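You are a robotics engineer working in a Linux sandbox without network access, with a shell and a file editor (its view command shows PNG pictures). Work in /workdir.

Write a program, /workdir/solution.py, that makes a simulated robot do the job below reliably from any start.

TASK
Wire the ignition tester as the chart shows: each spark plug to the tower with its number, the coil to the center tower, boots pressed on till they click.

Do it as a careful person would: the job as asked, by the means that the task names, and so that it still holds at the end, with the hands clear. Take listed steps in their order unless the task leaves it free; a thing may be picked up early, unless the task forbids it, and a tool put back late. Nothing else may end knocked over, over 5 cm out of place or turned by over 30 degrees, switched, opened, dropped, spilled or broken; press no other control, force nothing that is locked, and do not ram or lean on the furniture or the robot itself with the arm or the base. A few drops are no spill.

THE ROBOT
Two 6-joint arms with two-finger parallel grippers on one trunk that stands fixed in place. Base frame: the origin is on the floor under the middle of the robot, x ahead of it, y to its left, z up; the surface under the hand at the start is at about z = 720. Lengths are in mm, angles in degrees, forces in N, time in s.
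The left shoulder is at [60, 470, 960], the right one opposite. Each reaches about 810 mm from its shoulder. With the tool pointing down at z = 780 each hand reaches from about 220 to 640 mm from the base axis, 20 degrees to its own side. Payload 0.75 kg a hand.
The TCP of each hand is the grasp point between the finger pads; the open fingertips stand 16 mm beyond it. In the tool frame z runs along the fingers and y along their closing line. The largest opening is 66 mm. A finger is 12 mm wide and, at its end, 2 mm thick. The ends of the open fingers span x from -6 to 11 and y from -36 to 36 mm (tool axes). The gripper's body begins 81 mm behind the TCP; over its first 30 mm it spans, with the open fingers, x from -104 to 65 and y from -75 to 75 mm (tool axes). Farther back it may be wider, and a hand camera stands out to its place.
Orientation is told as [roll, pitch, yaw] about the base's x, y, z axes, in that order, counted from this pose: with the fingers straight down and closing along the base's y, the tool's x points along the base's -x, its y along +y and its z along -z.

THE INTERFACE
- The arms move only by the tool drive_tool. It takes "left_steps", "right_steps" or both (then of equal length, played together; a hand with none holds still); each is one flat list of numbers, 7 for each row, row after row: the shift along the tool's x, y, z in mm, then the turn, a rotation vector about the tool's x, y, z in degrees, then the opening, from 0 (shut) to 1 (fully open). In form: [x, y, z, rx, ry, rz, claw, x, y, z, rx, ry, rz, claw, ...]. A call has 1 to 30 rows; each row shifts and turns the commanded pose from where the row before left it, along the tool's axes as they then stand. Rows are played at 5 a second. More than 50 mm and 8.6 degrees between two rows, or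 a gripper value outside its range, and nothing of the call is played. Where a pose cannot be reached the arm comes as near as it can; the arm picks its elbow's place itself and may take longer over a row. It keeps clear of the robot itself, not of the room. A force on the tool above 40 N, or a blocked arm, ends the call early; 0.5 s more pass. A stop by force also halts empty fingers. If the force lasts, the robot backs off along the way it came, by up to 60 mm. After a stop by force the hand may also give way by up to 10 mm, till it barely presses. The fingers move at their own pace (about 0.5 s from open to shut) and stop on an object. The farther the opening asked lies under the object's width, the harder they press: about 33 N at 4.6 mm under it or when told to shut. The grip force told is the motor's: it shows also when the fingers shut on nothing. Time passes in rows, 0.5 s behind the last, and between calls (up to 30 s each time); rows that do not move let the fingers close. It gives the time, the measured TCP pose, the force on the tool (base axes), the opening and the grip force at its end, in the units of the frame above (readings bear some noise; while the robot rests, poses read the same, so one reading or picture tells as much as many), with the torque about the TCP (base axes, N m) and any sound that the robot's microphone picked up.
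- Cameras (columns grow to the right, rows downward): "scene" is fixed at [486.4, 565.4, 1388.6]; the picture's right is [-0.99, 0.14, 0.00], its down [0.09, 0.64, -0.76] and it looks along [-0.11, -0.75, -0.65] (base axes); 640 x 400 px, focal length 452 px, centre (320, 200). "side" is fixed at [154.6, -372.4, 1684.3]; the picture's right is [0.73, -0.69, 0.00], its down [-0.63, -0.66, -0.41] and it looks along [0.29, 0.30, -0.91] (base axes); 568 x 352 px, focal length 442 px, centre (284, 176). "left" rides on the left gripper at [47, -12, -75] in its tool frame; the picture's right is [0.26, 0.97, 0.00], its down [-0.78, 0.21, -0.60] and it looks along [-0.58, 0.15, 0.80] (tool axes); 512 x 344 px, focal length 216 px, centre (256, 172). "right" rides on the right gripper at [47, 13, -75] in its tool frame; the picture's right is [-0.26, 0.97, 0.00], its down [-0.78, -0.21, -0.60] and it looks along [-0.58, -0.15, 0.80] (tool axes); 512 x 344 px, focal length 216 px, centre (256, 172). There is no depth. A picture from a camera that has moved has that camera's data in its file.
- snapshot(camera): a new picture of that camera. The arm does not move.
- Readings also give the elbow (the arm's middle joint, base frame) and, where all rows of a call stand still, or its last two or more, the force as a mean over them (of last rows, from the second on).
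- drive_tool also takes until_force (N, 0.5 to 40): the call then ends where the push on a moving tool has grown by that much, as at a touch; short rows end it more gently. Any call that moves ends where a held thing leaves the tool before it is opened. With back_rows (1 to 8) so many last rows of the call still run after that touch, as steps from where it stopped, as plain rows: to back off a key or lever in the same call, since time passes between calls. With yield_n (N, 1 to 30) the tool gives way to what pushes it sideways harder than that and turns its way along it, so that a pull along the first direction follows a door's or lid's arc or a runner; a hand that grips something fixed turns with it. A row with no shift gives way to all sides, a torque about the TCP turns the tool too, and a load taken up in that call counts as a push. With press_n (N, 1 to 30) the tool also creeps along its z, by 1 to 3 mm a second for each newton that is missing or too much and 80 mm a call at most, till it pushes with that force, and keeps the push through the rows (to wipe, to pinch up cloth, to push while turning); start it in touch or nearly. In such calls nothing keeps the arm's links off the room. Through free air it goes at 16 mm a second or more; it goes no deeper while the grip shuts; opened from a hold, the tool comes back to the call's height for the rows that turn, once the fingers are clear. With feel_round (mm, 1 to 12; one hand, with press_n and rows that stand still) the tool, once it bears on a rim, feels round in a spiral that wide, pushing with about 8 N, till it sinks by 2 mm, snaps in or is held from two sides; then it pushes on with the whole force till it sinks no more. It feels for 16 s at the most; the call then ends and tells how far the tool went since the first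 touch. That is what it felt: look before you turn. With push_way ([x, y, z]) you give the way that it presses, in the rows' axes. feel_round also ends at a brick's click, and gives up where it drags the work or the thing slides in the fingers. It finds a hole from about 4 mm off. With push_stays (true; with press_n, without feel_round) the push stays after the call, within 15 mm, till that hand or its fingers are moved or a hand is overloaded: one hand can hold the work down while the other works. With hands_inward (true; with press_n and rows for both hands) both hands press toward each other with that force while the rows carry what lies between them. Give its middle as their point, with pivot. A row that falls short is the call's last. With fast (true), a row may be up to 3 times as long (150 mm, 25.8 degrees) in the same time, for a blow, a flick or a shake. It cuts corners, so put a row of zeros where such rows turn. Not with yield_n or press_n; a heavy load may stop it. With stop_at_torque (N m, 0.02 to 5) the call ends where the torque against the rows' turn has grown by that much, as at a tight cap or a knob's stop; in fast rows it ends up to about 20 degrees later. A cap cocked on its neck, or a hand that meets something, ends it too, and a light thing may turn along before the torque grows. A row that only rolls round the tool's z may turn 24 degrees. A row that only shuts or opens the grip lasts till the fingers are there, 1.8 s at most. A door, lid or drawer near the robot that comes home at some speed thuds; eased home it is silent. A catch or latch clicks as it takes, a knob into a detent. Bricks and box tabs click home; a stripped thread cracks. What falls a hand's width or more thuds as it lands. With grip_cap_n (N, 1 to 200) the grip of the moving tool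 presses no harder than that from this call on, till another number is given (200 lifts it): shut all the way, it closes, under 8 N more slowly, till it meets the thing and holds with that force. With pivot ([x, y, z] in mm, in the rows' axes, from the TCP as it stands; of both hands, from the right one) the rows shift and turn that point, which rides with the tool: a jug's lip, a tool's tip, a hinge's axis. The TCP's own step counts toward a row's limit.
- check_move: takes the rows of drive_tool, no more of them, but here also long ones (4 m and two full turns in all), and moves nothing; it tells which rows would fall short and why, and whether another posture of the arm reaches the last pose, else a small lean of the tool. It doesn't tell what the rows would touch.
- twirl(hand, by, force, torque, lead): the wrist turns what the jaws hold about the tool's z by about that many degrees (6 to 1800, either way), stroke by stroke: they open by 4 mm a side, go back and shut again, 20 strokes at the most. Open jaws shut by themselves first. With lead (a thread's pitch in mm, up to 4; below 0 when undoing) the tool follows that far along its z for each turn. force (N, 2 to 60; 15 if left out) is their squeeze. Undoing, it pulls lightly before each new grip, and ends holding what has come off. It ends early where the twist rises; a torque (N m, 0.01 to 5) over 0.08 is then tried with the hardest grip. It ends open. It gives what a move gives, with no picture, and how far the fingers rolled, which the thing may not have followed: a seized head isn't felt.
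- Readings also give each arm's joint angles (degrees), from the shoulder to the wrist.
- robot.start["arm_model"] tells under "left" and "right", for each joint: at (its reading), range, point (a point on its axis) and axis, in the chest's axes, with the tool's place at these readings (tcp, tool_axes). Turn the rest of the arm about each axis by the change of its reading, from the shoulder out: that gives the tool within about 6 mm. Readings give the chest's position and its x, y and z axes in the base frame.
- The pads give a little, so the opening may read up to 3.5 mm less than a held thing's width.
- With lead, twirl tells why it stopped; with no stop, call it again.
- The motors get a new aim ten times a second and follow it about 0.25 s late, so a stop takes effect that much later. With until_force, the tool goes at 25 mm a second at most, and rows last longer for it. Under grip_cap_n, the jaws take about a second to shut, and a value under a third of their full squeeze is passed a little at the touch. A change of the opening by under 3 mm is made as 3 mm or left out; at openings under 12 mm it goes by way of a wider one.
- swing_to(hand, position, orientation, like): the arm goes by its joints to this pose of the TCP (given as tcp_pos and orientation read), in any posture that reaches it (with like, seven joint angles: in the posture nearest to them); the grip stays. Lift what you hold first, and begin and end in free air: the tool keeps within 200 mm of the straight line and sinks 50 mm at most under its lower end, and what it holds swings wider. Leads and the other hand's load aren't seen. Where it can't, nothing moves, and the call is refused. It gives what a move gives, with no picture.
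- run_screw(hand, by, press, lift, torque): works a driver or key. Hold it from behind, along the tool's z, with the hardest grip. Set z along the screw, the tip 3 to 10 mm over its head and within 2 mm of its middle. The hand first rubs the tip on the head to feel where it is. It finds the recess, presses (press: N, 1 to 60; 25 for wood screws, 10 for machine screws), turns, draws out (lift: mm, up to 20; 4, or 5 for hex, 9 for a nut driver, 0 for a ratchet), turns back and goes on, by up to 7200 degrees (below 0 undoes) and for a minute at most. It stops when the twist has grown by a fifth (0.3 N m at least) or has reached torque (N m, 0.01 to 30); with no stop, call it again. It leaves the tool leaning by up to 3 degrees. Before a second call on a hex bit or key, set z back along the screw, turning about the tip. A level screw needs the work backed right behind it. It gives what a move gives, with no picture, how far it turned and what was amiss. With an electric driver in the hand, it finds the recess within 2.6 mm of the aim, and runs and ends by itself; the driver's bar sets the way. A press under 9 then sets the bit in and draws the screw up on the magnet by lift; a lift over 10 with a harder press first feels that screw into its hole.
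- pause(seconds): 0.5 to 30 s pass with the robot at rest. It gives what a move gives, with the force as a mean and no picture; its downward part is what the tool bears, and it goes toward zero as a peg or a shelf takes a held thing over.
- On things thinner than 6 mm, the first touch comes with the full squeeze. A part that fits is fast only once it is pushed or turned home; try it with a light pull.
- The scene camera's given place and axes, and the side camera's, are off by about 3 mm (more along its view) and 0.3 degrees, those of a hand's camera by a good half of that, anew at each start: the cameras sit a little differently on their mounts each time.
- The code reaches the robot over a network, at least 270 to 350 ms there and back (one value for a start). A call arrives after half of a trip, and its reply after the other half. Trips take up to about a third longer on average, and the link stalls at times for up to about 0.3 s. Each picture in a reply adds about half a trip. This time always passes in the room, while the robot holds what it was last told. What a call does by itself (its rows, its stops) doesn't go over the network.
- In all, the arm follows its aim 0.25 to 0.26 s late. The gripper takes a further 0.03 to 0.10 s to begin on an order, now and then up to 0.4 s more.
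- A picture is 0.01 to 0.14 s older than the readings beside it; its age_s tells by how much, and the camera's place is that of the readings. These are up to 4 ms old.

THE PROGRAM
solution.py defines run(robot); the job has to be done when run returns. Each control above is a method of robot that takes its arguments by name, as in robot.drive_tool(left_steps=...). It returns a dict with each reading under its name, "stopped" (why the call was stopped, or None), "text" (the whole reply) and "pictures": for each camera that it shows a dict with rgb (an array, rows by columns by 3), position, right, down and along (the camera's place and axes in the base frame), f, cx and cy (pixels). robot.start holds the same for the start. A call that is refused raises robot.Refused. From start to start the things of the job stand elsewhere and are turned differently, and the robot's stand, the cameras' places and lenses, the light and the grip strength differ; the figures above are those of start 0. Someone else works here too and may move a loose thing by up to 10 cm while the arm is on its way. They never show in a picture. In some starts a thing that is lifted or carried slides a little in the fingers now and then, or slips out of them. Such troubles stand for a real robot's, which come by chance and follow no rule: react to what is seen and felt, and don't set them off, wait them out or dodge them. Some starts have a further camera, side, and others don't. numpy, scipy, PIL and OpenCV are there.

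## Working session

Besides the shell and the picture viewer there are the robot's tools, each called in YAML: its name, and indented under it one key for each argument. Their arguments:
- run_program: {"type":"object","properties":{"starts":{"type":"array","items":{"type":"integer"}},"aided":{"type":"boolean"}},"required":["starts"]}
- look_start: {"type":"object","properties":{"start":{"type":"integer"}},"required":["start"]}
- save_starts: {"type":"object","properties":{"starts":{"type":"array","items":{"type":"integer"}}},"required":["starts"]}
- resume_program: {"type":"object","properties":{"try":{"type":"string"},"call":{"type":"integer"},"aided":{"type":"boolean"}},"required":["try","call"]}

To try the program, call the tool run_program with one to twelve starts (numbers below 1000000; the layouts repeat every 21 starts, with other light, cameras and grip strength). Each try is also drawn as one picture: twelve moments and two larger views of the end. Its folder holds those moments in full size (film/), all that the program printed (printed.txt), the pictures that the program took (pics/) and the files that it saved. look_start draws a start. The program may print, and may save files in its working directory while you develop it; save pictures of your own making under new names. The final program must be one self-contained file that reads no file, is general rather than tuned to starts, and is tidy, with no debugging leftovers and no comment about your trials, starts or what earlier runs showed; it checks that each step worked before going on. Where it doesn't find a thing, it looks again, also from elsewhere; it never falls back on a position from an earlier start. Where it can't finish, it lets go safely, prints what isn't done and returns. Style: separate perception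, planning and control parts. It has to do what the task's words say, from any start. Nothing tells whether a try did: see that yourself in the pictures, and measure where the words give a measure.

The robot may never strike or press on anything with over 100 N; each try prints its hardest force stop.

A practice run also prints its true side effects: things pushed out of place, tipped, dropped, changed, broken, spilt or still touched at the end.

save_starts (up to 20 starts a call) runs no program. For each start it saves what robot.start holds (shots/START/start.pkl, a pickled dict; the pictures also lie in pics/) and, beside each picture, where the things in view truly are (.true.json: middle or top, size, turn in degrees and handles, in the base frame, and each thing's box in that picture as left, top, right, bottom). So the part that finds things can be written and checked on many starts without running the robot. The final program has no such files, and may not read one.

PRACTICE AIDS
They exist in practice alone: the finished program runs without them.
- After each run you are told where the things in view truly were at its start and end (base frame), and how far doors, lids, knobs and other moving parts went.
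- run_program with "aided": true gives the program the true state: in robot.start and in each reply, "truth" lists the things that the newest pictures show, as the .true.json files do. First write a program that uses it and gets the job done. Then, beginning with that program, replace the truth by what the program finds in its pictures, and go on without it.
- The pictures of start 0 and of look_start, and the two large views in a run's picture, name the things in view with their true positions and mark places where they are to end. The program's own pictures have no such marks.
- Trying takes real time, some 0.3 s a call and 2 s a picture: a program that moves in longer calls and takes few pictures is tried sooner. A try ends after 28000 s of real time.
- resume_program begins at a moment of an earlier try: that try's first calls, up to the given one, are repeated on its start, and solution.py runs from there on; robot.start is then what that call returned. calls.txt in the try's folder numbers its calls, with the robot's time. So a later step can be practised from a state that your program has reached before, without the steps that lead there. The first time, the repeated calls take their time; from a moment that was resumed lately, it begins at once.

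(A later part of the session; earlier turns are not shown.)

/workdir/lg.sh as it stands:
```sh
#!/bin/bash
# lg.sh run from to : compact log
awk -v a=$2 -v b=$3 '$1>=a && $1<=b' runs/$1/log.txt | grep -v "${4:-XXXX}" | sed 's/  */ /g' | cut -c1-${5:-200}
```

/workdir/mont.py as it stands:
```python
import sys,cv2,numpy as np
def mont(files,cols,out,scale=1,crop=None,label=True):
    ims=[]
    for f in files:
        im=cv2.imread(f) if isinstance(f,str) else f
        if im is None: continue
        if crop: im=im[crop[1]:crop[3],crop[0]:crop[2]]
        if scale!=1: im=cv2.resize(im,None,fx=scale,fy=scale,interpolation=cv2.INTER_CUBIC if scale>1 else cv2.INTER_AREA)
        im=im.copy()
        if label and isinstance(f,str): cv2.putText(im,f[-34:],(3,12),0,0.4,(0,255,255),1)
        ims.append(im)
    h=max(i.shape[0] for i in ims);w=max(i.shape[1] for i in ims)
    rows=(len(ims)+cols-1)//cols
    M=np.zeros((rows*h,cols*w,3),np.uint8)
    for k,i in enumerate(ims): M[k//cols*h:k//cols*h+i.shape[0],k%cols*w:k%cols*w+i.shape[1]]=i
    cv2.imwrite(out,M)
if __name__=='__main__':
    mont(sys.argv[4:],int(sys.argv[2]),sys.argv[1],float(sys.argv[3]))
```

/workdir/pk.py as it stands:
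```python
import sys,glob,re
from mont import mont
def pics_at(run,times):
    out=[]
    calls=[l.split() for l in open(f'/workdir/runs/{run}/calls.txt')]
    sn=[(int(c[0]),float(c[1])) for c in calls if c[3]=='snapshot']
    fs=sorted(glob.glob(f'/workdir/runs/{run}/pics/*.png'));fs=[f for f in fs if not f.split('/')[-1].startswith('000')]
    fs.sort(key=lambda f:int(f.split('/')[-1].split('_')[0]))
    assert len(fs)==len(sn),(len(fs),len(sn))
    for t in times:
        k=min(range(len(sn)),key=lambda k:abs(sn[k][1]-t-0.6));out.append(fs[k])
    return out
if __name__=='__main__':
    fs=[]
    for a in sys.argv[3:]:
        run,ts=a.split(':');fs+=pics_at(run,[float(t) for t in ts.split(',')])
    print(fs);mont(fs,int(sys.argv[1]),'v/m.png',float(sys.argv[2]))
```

```bash
cd /workdir && export OMP_NUM_THREADS=1 OPENBLAS_NUM_THREADS=1 && for s in 16 2 13 9 20; do echo "== $s"; awk '$1>500 && $1<600' runs/017_start$s/log.txt | grep "  boot" | grep -v "tower\|plug [23]\|coil" | sed 's/  */ /g' | cut -c1-110 | head -5; done; python sv.py 3 017_start16:7:S 017_start2:7:S 017_start13:7:S 017_start9:8:S 017_start20:7:S 017_start15:7:S
```

```text
== 16
563 boot 6 plug 4 y [ 0. -280. 86.] [ -0. -0. -10.] 1.0 mate - 0.0 0.96
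563 boot 7 y [ -73. -264. 9.] [ 0.9 -10. -0. ] 0.97 mate 8 11.44 0.97
563 boot 8 y [-96. 185. 9.] [ 0.3 10. -0. ] 0.92 mate 7 11.44 0.97
== 2
532 boot 6 plug 4 y [ 0. -280. 86.] [ -0. -0. -10.] 1.0 mate - 0.0 0.84
532 boot 7 y [ -80. -269. 9.] [ 0.2 -10. -0. ] 0.89 mate 8 11.37 0.97
532 boot 8 y [-86. 182. 9.] [-0.2 10. 0. ] 0.85 mate 7 11.37 0.97
532 boot 9 y [ 21. -282. 49.] [-2.6 -0.4 9.7] 0.64 mate - 0.0 -0.27
532 boot 10 y [-249. -414. 23.] [-3. 4.8 8.2] 0.58 mate - 0.0 0.8
== 13
526 boot 6 plug 4 y [ 0. -280. 86.] [ -0. -0. -10.] 1.0 mate - 0.0 0.98
526 boot 7 y [-83. 172. 9.] [-0.1 10. 0. ] 0.95 mate 8 9.63 0.97
526 boot 8 y [ -85. -279. 9.] [ 0.3 -10. -0. ] 0.79 mate 7 9.63 0.97
526 boot 9 y [ 20. -228. 65.] [ 0.4 0.5 -10. ] 0.55 mate - 0.0 0.96
578 boot 6 plug 4 y [ 0. -280. 86.] [ -0. -0. -10.] 1.0 mate - 0.0 0.96
== 9
507 boot 6 y [-181. 124. 9.] [-0.2 10. 0. ] 0.97 mate 9 2.27 0.96
507 boot 7 y [-149. 180. 9.] [-0.1 10. -0. ] 0.97 mate 8 11.29 0.97
507 boot 8 y [-148. -270. 13.] [ 0.3 -9.9 -1.5] 0.96 mate 7 11.29 0.97
507 boot 9 y [-180. -325. 9.] [ -0.1 -10. -0. ] 0.95 mate 6 2.27 0.96
507 boot 10 y [-181. -320. 20.] [ 0. -10. -0.3] 0.77 mate - 0.0 0.98
== 20
518 boot 6 plug 4 y [ 0. -280. 86.] [ -0. -0. -10.] 1.0 mate 9 14.81 0.9
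518 boot 7 y [-66. 159. 9.] [ 1.2 9.9 -0. ] 0.96 mate 8 10.51 0.9
518 boot 8 y [ -85. -291. 9.] [ -0.3 -10. -0. ] 0.83 mate 7 10.51 0.9
518 boot 9 y [-88. -53. 26.] [-0.8 1.6 -9.8] 0.8 mate 6 14.81 0.9
587 boot 6 plug 4 y [ 0. -280. 86.] [ -0. -0. -10.] 1.0 mate 9 14.48 0.88
```

View /workdir/v/m.png

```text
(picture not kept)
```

```bash
cd /workdir && export OMP_NUM_THREADS=1 OPENBLAS_NUM_THREADS=1
for a in 16:479 2:448 15:631 9:1030 13:931; do s=${a%:*}; t=${a#*:}; echo "== $s"; awk -v t=$t '$1==t' runs/017_start$s/log.txt | grep "option\|  boot\|seatings" | grep -v "tower\|plug [234]\|coil" | sed 's/  */ /g' | cut -c1-120; done; ./lg.sh 017_start20 518 560 "  boot\|down" 150; python pk.py 3 1.0 017_start20:540,543,610 >/dev/null
```

```text
== 16
479 boot 6 y [ -74. -265. 9.] [ 0.9 -10. -0. ] 0.97 mate 9 6.93 0.97
479 boot 7 y [-187. 97. 9.] [ 0.4 10. -0. ] 0.95 mate 8 5.69 0.98
479 boot 8 y [-200. -355. 9.] [ -0.1 -10. -0. ] 0.92 mate 7 5.69 0.98
479 boot 9 y [-96. 186. 9.] [ 0.3 10. -0. ] 0.91 mate 6 6.93 0.97
479 boot 10 y [-202. -345. 21.] [ -0.8 -10. -0.3] 0.66 mate - 0.0 0.98
479 boot 11 y [ -78. -258. 31.] [ 0.4 -9.4 3.5] 0.56 mate - 0.0 0.99
479 seatings [1.6 1.4 1.2 1. ] []
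479 option direct right [-200. -355. 9.] 27.62 grasp 26.5 66 32.0 1 32.0 rel 0.11
479 option direct right [ -74. -265. 9.] 26.51 grasp 23.71 54 32.0 1 32.0 rel 1.38
479 option direct right [-187. 97. 9.] 8.55 grasp 0.79 60 32.0 1 32.0 rel 6.6
479 option direct right [-96. 186. 9.] 13.58 grasp 3.02 60 32.0 1 32.0 rel 9.4
== 2
448 boot 6 y [-201. -355. 10.] [ 0.1 -9.8 -1.9] 0.92 mate 7 9.24 0.98
448 boot 7 y [-191. 96. 9.] [ 0.6 10. -0. ] 0.92 mate 6 9.24 0.98
448 boot 8 y [ -80. -268. 9.] [ 0.3 -10. -0. ] 0.9 mate 9 8.17 0.97
448 boot 9 y [-87. 182. 9.] [-0.3 10. 0. ] 0.88 mate 8 8.17 0.97
448 boot 10 y [-203. -336. 42.] [-0.7 -3.2 9.5] 0.63 mate - 0.0 0.95
448 boot 11 y [ -85. -261. 30.] [-1.3 -8.3 5.4] 0.54 mate - 0.0 1.0
448 seatings [1.5 1.4 1. 1.1] []
448 option direct right [-201. -355. 10.] 11.29 grasp 10.51 60 32.0 1 32.0 rel -0.27
448 option direct right [ -80. -268. 9.] 26.08 grasp 22.93 60 32.0 1 32.0 rel 2.11
448 option direct right [-191. 96. 9.] 8.66 grasp 1.04 60 32.0 1 32.0 rel 6.57
448 option direct right [-87. 182. 9.] 15.76 grasp 5.02 54 32.0 1 32.0 rel 9.35
== 15
631 boot 8 y [-149. -285. 9.] [ 0.4 -10. -0. ] 0.95 mate 9 5.66 0.99
631 boot 9 y [-163. 163. 9.] [-0.1 10. -0. ] 0.93 mate 8 5.66 0.99
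631 boot 10 y [-152. -278. 26.] [ 0.1 -9.6 2.7] 0.59 mate - 0.0 0.99
631 boot 11 b [-33. 186. 209.] [-8.4 2.6 4.8] 0.52 mate - 0.0 0.06
631 seatings [1.6 1.4 1.3 1.1] []
631 option direct right [-149. -285. 9.] 22.61 grasp 20.25 60 32.0 1 32.0 rel 1.03
631 option direct right [-163. 163. 9.] 9.66 grasp 0.39 60 32.0 1 32.0 rel 7.94
== 9
1030 boot 7 y [-181. 125. 9.] [-0.3 10. 0. ] 0.97 mate 8 7.63 0.97
1030 boot 8 y [-181. -326. 9.] [ 0.2 -10. -0. ] 0.97 mate 7 7.63 0.97
1030 boot 9 y [-182. -310. 25.] [ -0. -10. -0.8] 0.59 mate - 0.0 0.98
1030 seatings [1.4 1.4 1.3 1.3] []
1030 option direct right [-181. -326. 9.] 29.18 grasp 25.24 60 32.0 1 32.0 rel 2.61
1030 option direct right [-181. 125. 9.] 11.3 grasp 0.37 60 32.0 1 32.0 rel 9.6
== 13
931 boot 7 y [-83. 171. 9.] [ 0.3 10. -0. ] 0.93 mate 8 9.94 0.98
931 boot 8 y [ -85. -279. 9.] [ 0. -10. -0.] 0.81 mate 7 9.94 0.98
931 boot 9 y [ 19. -226. 66.] [ 0.6 0.7 -10. ] 0.58 mate - 0.0 0.93
931 seatings [1.4 1.3 1.3 1.3] []
931 option direct right [ -85. -279. 9.] 10.39 grasp 8.24 48 32.0 1 32.0 rel 0.81
518 seatings [3. 3.5 4.6 5.6] []
518 option direct right [-88. -53. 26.] 5.55 grasp 0.48 48 32.0 1 32.0 rel 2.03
518 plan tower 4 right [-88. -53. 26.] direct 5.55 [-87.1 -53.9 32. ]
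524 path 2 0.0 True [21, -19, 109, 1, 89, 21] [33, -10, 98, -8, 94, 42] [66, 31, 104, -59, 53, 131] [64, 41, 104, -71, 44, 145]
528 look right True 0.52 106 1.01
528 closer 0.77 [-2.4 -0.8 2.3] 2.76
536 width 17.2
537 path 2 0.0 True [60, 36, 102, -64, 45, 130] [64, 24, 110, -60, 50, 128] [58, 18, 97, -57, 58, 101] [52, 29, 90, -61, 51, 101]
541 seating -4.32 2.05 [ 52.2 28.9 89.8 -60.2 51.1 100.3]
541 look right True 0.6 141 0.55
541 hold [20.8 -0.3 24.3] 49.0 0.47
541 path 0 0.0 True [52, 29, 90, -60, 51, 100] [52, 29, 89, -61, 51, 101]
543 seating -4.33 1.9 [ 52.2 28.9 89.8 -60.2 51.1 100.2]
543 look right True 0.62 143 0.31
543 hold [20.9 -0.3 24.2] 49.14 0.48
543 SETBACK tower 4 the boot is not seen in the fingers
543 path 4 0.0 True [52, 29, 90, -60, 51, 100] [60, 16, 84, -50, 68, 89] [67, 13, 105, -51, 62, 113] [60, 35, 103, -63, 46, 129]
557 path 0 0.0 True [65, 27, 104, -57, 52, 125] [21, -19, 110, 0, 89, 21]
560 path 0 0.0 True [21, -19, 110, 0, 89, 21] [51, 18, 74, -3, 88, 41]
```

View /workdir/v/m.png

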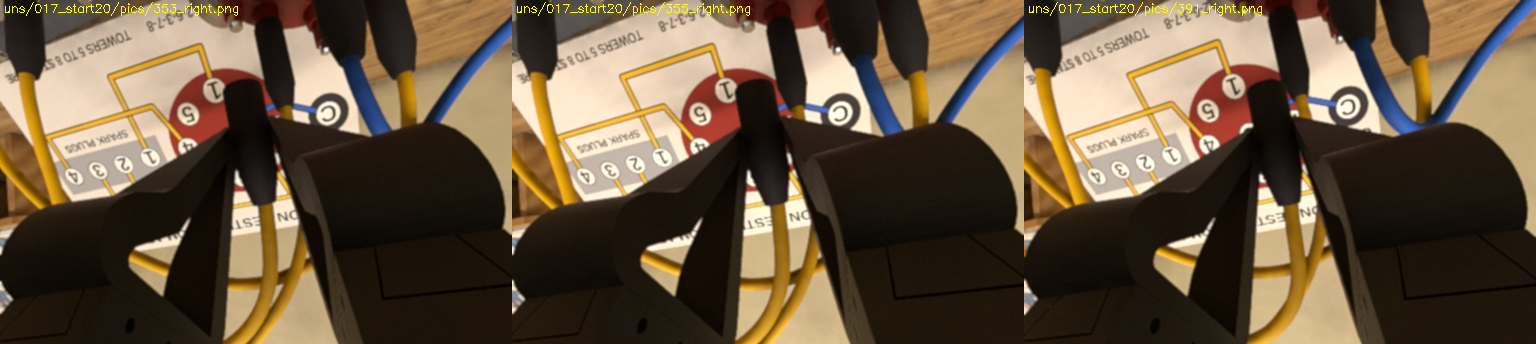

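```bash
cd /workdir; cat src/d_vision.py; cat src/c_models.py | sed -n '1,45p'; cat holds.py | head -30
```

```text
from b_shapes import *  # DEV


class Picture:
    """One picture with its pinhole model. A camera pose has the axes right, down, along."""

    def __init__(self, data):
        self.rgb = np.asarray(data["rgb"], np.float32)
        self.height, self.width = self.rgb.shape[:2]
        self.focal, self.centre = data["f"], np.array([data["cx"], data["cy"]]) - 0.5
        axes = np.array([data["right"], data["down"], data["along"]]).T
        self.told = pose(Rotation.from_matrix(axes).as_matrix(), data["position"])
        self.camera = self.told
        smooth = cv2.GaussianBlur(self.rgb, (0, 0), 0.6)
        red, green, blue = np.moveaxis(np.log(smooth + 8), 2, 0)
        self.red = np.clip((red - green - 0.42) / 0.38, 0, 1)
        self.linear = cv2.GaussianBlur((self.rgb / 255) ** 2.2, (0, 0), 0.6)
        self.tones = np.dstack([(red + green + blue) / 3, 1.5 * (red - green), 1.5 * (green - blue)])

    def project(self, points, camera):
        local = (np.asarray(points, float) - camera[:3, 3]) @ camera[:3, :3]
        return local[..., :2] / np.maximum(local[..., 2:], 1e-3) * self.focal + self.centre

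    def rays(self, pixels, camera):
        flat = (np.asarray(pixels, float) - self.centre) / self.focal
        return unit(np.concatenate([flat, np.ones(flat.shape[:-1] + (1,))], -1) @ camera[:3, :3].T)

    def shows(self, points, camera, border=3):
        pixels = self.project(points, camera)
        ahead = (np.asarray(points, float) - camera[:3, 3]) @ camera[:3, 2] > 15
        return ahead & np.all((pixels > border) & (pixels < [self.width - 1 - border, self.height - 1 - border]), -1)

    @staticmethod
    def read(image, pixels):
        pixels = np.asarray(pixels, np.float32)
        if not pixels.size:
            return np.zeros(pixels.shape[:-1] + image.shape[2:], np.float32)
        grid = pixels.reshape(len(pixels), -1, 2)
        values = cv2.remap(image, grid[..., 0], grid[..., 1], cv2.INTER_LINEAR, borderMode=cv2.BORDER_REPLICATE)
        return values.reshape(pixels.shape[:-1] + image.shape[2:])


def first_hits(parts, picture, camera, pixels):
    """For each pixel the index of the nearest part (-1 for none) and its distance."""
    rays, eye = picture.rays(pixels, camera), camera[:3, 3]
    index, depth = np.full(len(pixels), -1), np.full(len(pixels), np.inf)
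    columns, rows = np.ascontiguousarray(pixels.T)
    for k, part in enumerate(parts):
        if ((part.corners - eye) @ camera[:3, 2]).max() < 5:
            continue
        corners = picture.project(part.corners, camera)
        (left, top), (right, bottom) = corners.min(0), corners.max(0)
        near = np.flatnonzero((columns >= left) & (columns <= right) & (rows >= top) & (rows <= bottom))
        if len(near):
            t = part.depth_along(eye, rays[near])
            nearer = t < depth[near]
            index[near[nearer]], depth[near[nearer]] = k, t[nearer]
    return index, depth


class Outline:
    """Points on the visible edges of some parts, with their outward directions in the picture."""

    def __init__(self, parts, screens, picture, camera, spacing=3.0):
        eye, found = camera[:3, 3], []
        for k, part in enumerate(parts):
            front = (part.normals @ eye > part.offsets)[part.faces]
            rim = front[:, 0] != front[:, 1]
            chosen = np.flatnonzero(rim | (front[:, 0] & part.sharp))
            found.append(np.c_[part.corners[part.edges[chosen]].reshape(-1, 6), [k] * len(chosen), rim[chosen], chosen])
        found = np.vstack(found)
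        a, b = found[:, :3], found[:, 3:6]
        length = norm(np.cross(b - a, unit((a + b) / 2 - eye))) / norm((a + b) / 2 - eye) * picture.focal
        total = np.cumsum(length)
        marks = np.arange(spacing / 2, total[-1], spacing)
        edge = np.searchsorted(total, marks)
        share = 1 - (total[edge] - marks) / length[edge]
        points = a[edge] + (b - a)[edge] * share[:, None]
        seen = picture.shows(points, camera)
        edge, points, share = edge[seen], points[seen], share[seen]
        owner, rim = found[edge, 6].astype(int), found[edge, 7] > 0
        pixels = picture.project(points, camera)
        along = unit(picture.project(points + unit(b - a)[edge] * 0.2, camera) - pixels)
        normals = np.c_[along[:, 1], -along[:, 0]]
        middles = picture.project(np.array([part.corners.mean(0) for part in parts]), camera)
        normals *= np.sign(np.sum((pixels - middles[owner]) * normals, 1))[:, None]
        everything = list(parts) + list(screens)
        hits, depths = first_hits(everything, picture, camera, np.r_[pixels - 0.3 * normals, pixels + 2 * normals])
        looks = np.array([part.look for part in everything] + ["none"])
        count, distance = len(pixels), norm(points - eye)
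        inner, outer = looks[hits[:count]], looks[hits[count:]]
        step = depths[count:] - distance
        keep = (hits[:count] == owner) & (inner != "screen") & (outer != "screen") & (step > -3)
        keep &= (inner != outer) | (rim & (step > 8) & (inner != "dark")) | (~rim & (inner == "block"))
        self.points, self.normals = points[keep], normals[keep]
        self.inner, self.outer = inner[keep], outer[keep]
        self.debug = np.c_[owner, found[edge, 8], share][keep]  # DEV

    def thinned(self, most):
        few, every = copy.copy(self), int(np.ceil(len(self.points) / most))
        few.points, few.normals = self.points[::every], self.normals[::every]
        few.inner, few.outer = self.inner[::every], self.outer[::every]
        return few

    def contrast(self, picture, pixels, blur=1):
        """How much each of the pixels (points x places x 2) looks like its point's edge: 0 to 1."""
        tones = picture.tones if blur == 1 else cv2.GaussianBlur(picture.tones, (0, 0), 0.6 * blur)
        n = self.normals[:, None] * blur
        t = n[..., ::-1] * [1, -1]
        inside, outside = pixels - 0.8 * n, pixels + 0.8 * n
        across = picture.read(tones, outside) - picture.read(tones, inside)
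        along = picture.read(tones, pixels + 0.8 * t) - picture.read(tones, pixels - 0.8 * t)
        strength = np.maximum(norm(across) - 1.5 * norm(along), 0)
        score = strength / (strength + 0.15)
        red_in, red_out = (picture.read(picture.red, pixels + side * (1 + 1 / blur) * n) for side in (-1, 1))
        is_red, on_red = (self.inner == "red")[:, None], (self.outer == "red")[:, None]
        score *= np.where(is_red, 0.15 + 0.85 * red_in, 1 - 0.7 * red_in)
        score *= np.where(on_red, 0.15 + 0.85 * red_out, 1 - 0.5 * red_out)
        score *= np.where((self.inner == "dark")[:, None] & (across[..., 0] < 0), 0.1, 1)
        return score

    def match(self, picture, pixels, reach):
        """For each point the offset along its normal of the likeliest edge, and that edge's contrast."""
        steps = np.arange(-reach - 1.25, reach + 1.3, 0.5)
        n = self.normals[:, None]
        line = pixels[:, None] + steps[None, :, None] * n
        profile = sum(picture.read(picture.linear, line + side * n[..., ::-1] * [1, -1]) for side in (-0.8, 0, 0.8))
        slope = norm(profile[:, 3:] - profile[:, :-3])
        a, b, c = slope[:, :-2], slope[:, 1:-1], slope[:, 2:]
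        offsets = (steps[2:-3] + 0.25) + np.clip(0.25 * (a - c) / np.minimum(a - 2 * b + c, -1e-9), -0.3, 0.3)
        score = self.contrast(picture, pixels[:, None] + offsets[..., None] * n) * ((b >= a) & (b >= c))
        best = (score * np.exp(-0.5 * (offsets / (0.7 * reach)) ** 2)).argmax(1)
        rows = np.arange(len(best))
        return offsets[rows, best], np.where(score[rows, best] > 0.12, score[rows, best], 0)


class Fit:
    """Aligns the outline of some parts with a picture.

    view(x) is the camera's pose among the parts for the unknowns x, each of which is expected to lie
    within about -1 to 1. Blinds are parts fixed to the camera that hide what is behind them.
    """

    EDGE_NOISE = 1.5

    def __init__(self, picture, parts, view, unknowns, blinds=(), tries=8):
        self.picture, self.parts, self.view, self.blinds = picture, parts, view, blinds
        self.x = np.zeros(unknowns)
        self.information = np.zeros((unknowns, unknowns))
        self.quality, self.count = 0.0, 0
        outline = self._outline(self.x)
        if len(outline.points) >= 12:
            guesses = [self._refine(outline, x, (6, 4, 2.5)) for x in self._search(outline, tries)]
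            self.x = max(guesses, key=lambda x: self._merit(outline, x))
            for reach in (4, 2):
                outline = self._outline(self.x)
                if len(outline.points) >= 12:
                    self.x = self._refine(outline, self.x, (reach, 2))
                    offsets, scores = outline.match(picture, picture.project(outline.points, view(self.x)), 2)
                    agree = (scores > 0.2) & (np.abs(offsets) < 1)
                    self.quality, self.count = agree.mean(), agree.sum()
        self.outline, self.camera = outline, view(self.x)

    def _outline(self, x):
        camera = self.view(x)
        return Outline(self.parts, [part.placed(camera) for part in self.blinds], self.picture, camera)

    def _linearise(self, points, x):
        pixels = self.picture.project(points, self.view(x))
        slopes = [self.picture.project(points, self.view(x + 0.01 * e)) - pixels for e in np.eye(len(x))]
        return pixels, np.stack(slopes, 2) / 0.01

    def _search(self, outline, tries):
        """Starting values: the best of many draws, judged on a blurred picture."""
        few = outline.thinned(160)
        pixels, slopes = self._linearise(few.points, self.x)
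        metric = np.einsum("pik,pil->kl", slopes, slopes) / len(pixels)
        wander = np.sqrt(np.trace(metric))
        if wander < 1.5:
            return [self.x]
        random = np.random.default_rng(0)
        draws = random.normal(size=(int(np.clip(wander ** 2 * 12, 200, 3000)), len(self.x))) * 1.3
        for blur, scatter in ((3, 0.35), (2, 0.15), (1.5, 0)):
            contrast = few.contrast(self.picture, pixels[:, None] + np.einsum("pik,dk->pdi", slopes, draws), blur)
            merit = contrast.mean(0) - 0.003 * np.sum(draws ** 2, 1)
            best = []
            while len(best) < (tries if scatter == 0 else 3 * tries) and merit.max() > -np.inf:
                best.append(draws[merit.argmax()])
                apart = draws - best[-1]
                merit[np.einsum("dk,kl,dl->d", apart, metric, apart) < (1.2 * blur) ** 2] = -np.inf
            draws = np.vstack([best] + [x + scatter * random.normal(size=(40, len(x))) for x in best])
        return [self.x] + best

    def _refine(self, outline, x, reaches):
        for reach in reaches:
            pixels, slopes = self._linearise(outline.points, x)
            offsets, scores = outline.match(self.picture, pixels, reach)
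            rows, step = np.einsum("pi,pik->pk", outline.normals, slopes), np.zeros(len(x))
            for _ in range(5):
                weights = scores / (1 + ((offsets - rows @ step) / (0.35 * reach)) ** 2) ** 2 / self.EDGE_NOISE ** 2
                self.information = rows.T @ (rows * weights[:, None])
                step = np.linalg.solve(self.information + np.eye(len(x)), rows.T @ (weights * offsets) - x)
            x = x + step
        return x

    def _merit(self, outline, x):
        offsets, scores = outline.match(self.picture, self.picture.project(outline.points, self.view(x)), 2)
        return np.mean(scores * np.exp(-0.5 * offsets ** 2)) - 0.003 * x @ x
from b_shapes import *  # DEV

# The bench frame has its origin on the table under the middle of the distributor cap,
# x toward the chart, y toward the coil and z up.

FIRING_ORDER = "15426378"
TOWER_TIP, PLUG_TIP = 136.0, 83.0
POST_TIPS = {"tower " + name: np.r_[-44 * bearing(45 * k)[:2], TOWER_TIP] for k, name in enumerate(FIRING_ORDER)}
POST_TIPS["center tower"] = np.array([0.0, 0.0, TOWER_TIP])
POST_TIPS.update({f"plug {k + 1}": np.array([0.0, -129.5 - 50 * k, PLUG_TIP]) for k in range(4)})
COIL_MOUTH = np.array([0.0, 150.0, 119.0])
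PLATE_TOP = 6.0

BOOT_LENGTH, BOOT_RADIUS, CABLE_RADIUS = 52.0, 9.0, 4.0
BOOT_PROFILE = [(0.5, 8.87), (37, 8.87), (BOOT_LENGTH, 5.0)]


def boot_frame(mouth, way):
    """The frame of a boot: its origin is the middle of its mouth, and its z runs back toward the cable."""
    z = -unit(way)
    x = unit(np.cross(EX if abs(z[0]) < 0.9 else EY, z))
    return pose(np.stack([x, np.cross(z, x), z], 1), mouth)


def boot_parts(frame=np.eye(4), look="dark"):
    return [part.placed(frame) for part in lathe((0, 0), BOOT_PROFILE, look)]


def tester_parts():
    parts = [box((-55, 69.5), (-334, 205), (0, PLATE_TOP), "plate"),
             box((-30, 15), (-306, -102), (PLATE_TOP, 40.6), "block")]
    parts += lathe((0, 0), [(68.8, 58.8), (103, 56.2), (108, 50.4)], "red", 40)
    parts += lathe((0, 0), [(PLATE_TOP, 30), (62, 45), (62, 58), (68.8, 58)], "screen")
    parts += [rod((25, -27, 50), (45, -50, 50), 6), rod((45, -50, 50), (62, -69, 50), 21)]
    parts += lathe(COIL_MOUTH[:2], [(PLATE_TOP, 27), (110.6, 27)], "coil", 24)
    for name, (x, y, z) in POST_TIPS.items():
        if "plug" in name:
            parts.append(box((-30.3, -30), (y - 11, y + 11), (12, 36.3), "label"))
            parts += lathe((x, y), [(40.6, 8.4), (49, 8.4), (49, 7.4), (55, 7.4)], "steel", 12)
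            parts += lathe((x, y), [(55, 5.5), (62.5, 5.5), (62.5, 5), (75.3, 5), (77.3, 3.8)], "china", 12)
        else:
            parts += lathe((x, y), [(108, 8.4), (115, 7.4), (115, 4.9), (130, 4.9)], "red", 12)
        parts += lathe((x, y), [(z - 6, 3.25), (z - 1.2, 3.25), (z, 2)], "steel", 12)
    return parts + boot_parts(boot_frame(COIL_MOUTH, -EZ))

# collect the pictures of all hold measurements
import re,json,pickle,glob,cv2
from solution import *
from pk import pics_at
from sv import load
np.set_printoptions(precision=1,suppress=True,linewidth=200)
def holds(run):
    out=[];k=0;opts=[];last=None
    for l in open(f'runs/{run}/log.txt'):
        w=l.split();nums=lambda s:[float(x) for x in re.findall(r'-?\d+\.?\d*',s)]
        if w[1]=='boot' and w[2]=='0': k+=1;opts=[]
        if w[1]=='option': opts.append((w[2],nums(l.split('[')[1].split(']')[0]),nums(l.split(']')[1])))
        if w[1]=='plan':
            post=' '.join(w[2:4]);side=w[4];mid=nums(l.split('[')[1].split(']')[0]);o=[o for o in opts if o[0]==side and o[1]==mid];lean=o[0][2][3] if o else 54;first=True
        if w[1]=='width': width=float(w[2])
        if w[1]=='hold' and w[0]!=last:
            last=w[0];n=nums(l)
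            out.append(dict(run=run,t=n[0],post=post,side=side,lean=lean,width=width,mouth=np.array(n[1:4]),angle=n[4],q=n[5],k=k,first=first));first=False
    for h,f in zip(out,pics_at(run,[h['t'] for h in out])): h['file']=f
    return out
def picture(h):
    d=json.load(open(h['file'][:-4]+'.json'));d['rgb']=cv2.imread(h['file'])[...,::-1];p=Picture(d)
    p.mount=load(h['run'],h['k'])['cal'][h['side']=='left'].mount();return p
if __name__=='__main__':
    H=[h for r in ['014_start3']+['015_start%d'%s for s in(0,1,2,8,13,15)] for h in holds(r)]
    pickle.dump(H,open('v/holds.pkl','wb'))
    F=[h for h in H if h['first']]
    for kind in('plug','tower','center'):
        print(kind,np.array(sorted(h['angle']-h['lean'] for h in F if kind in h['post'].split()[0])).round())
    print('quality',np.array(sorted(h['q'] for h in H))[:40]*100,len(H))
```

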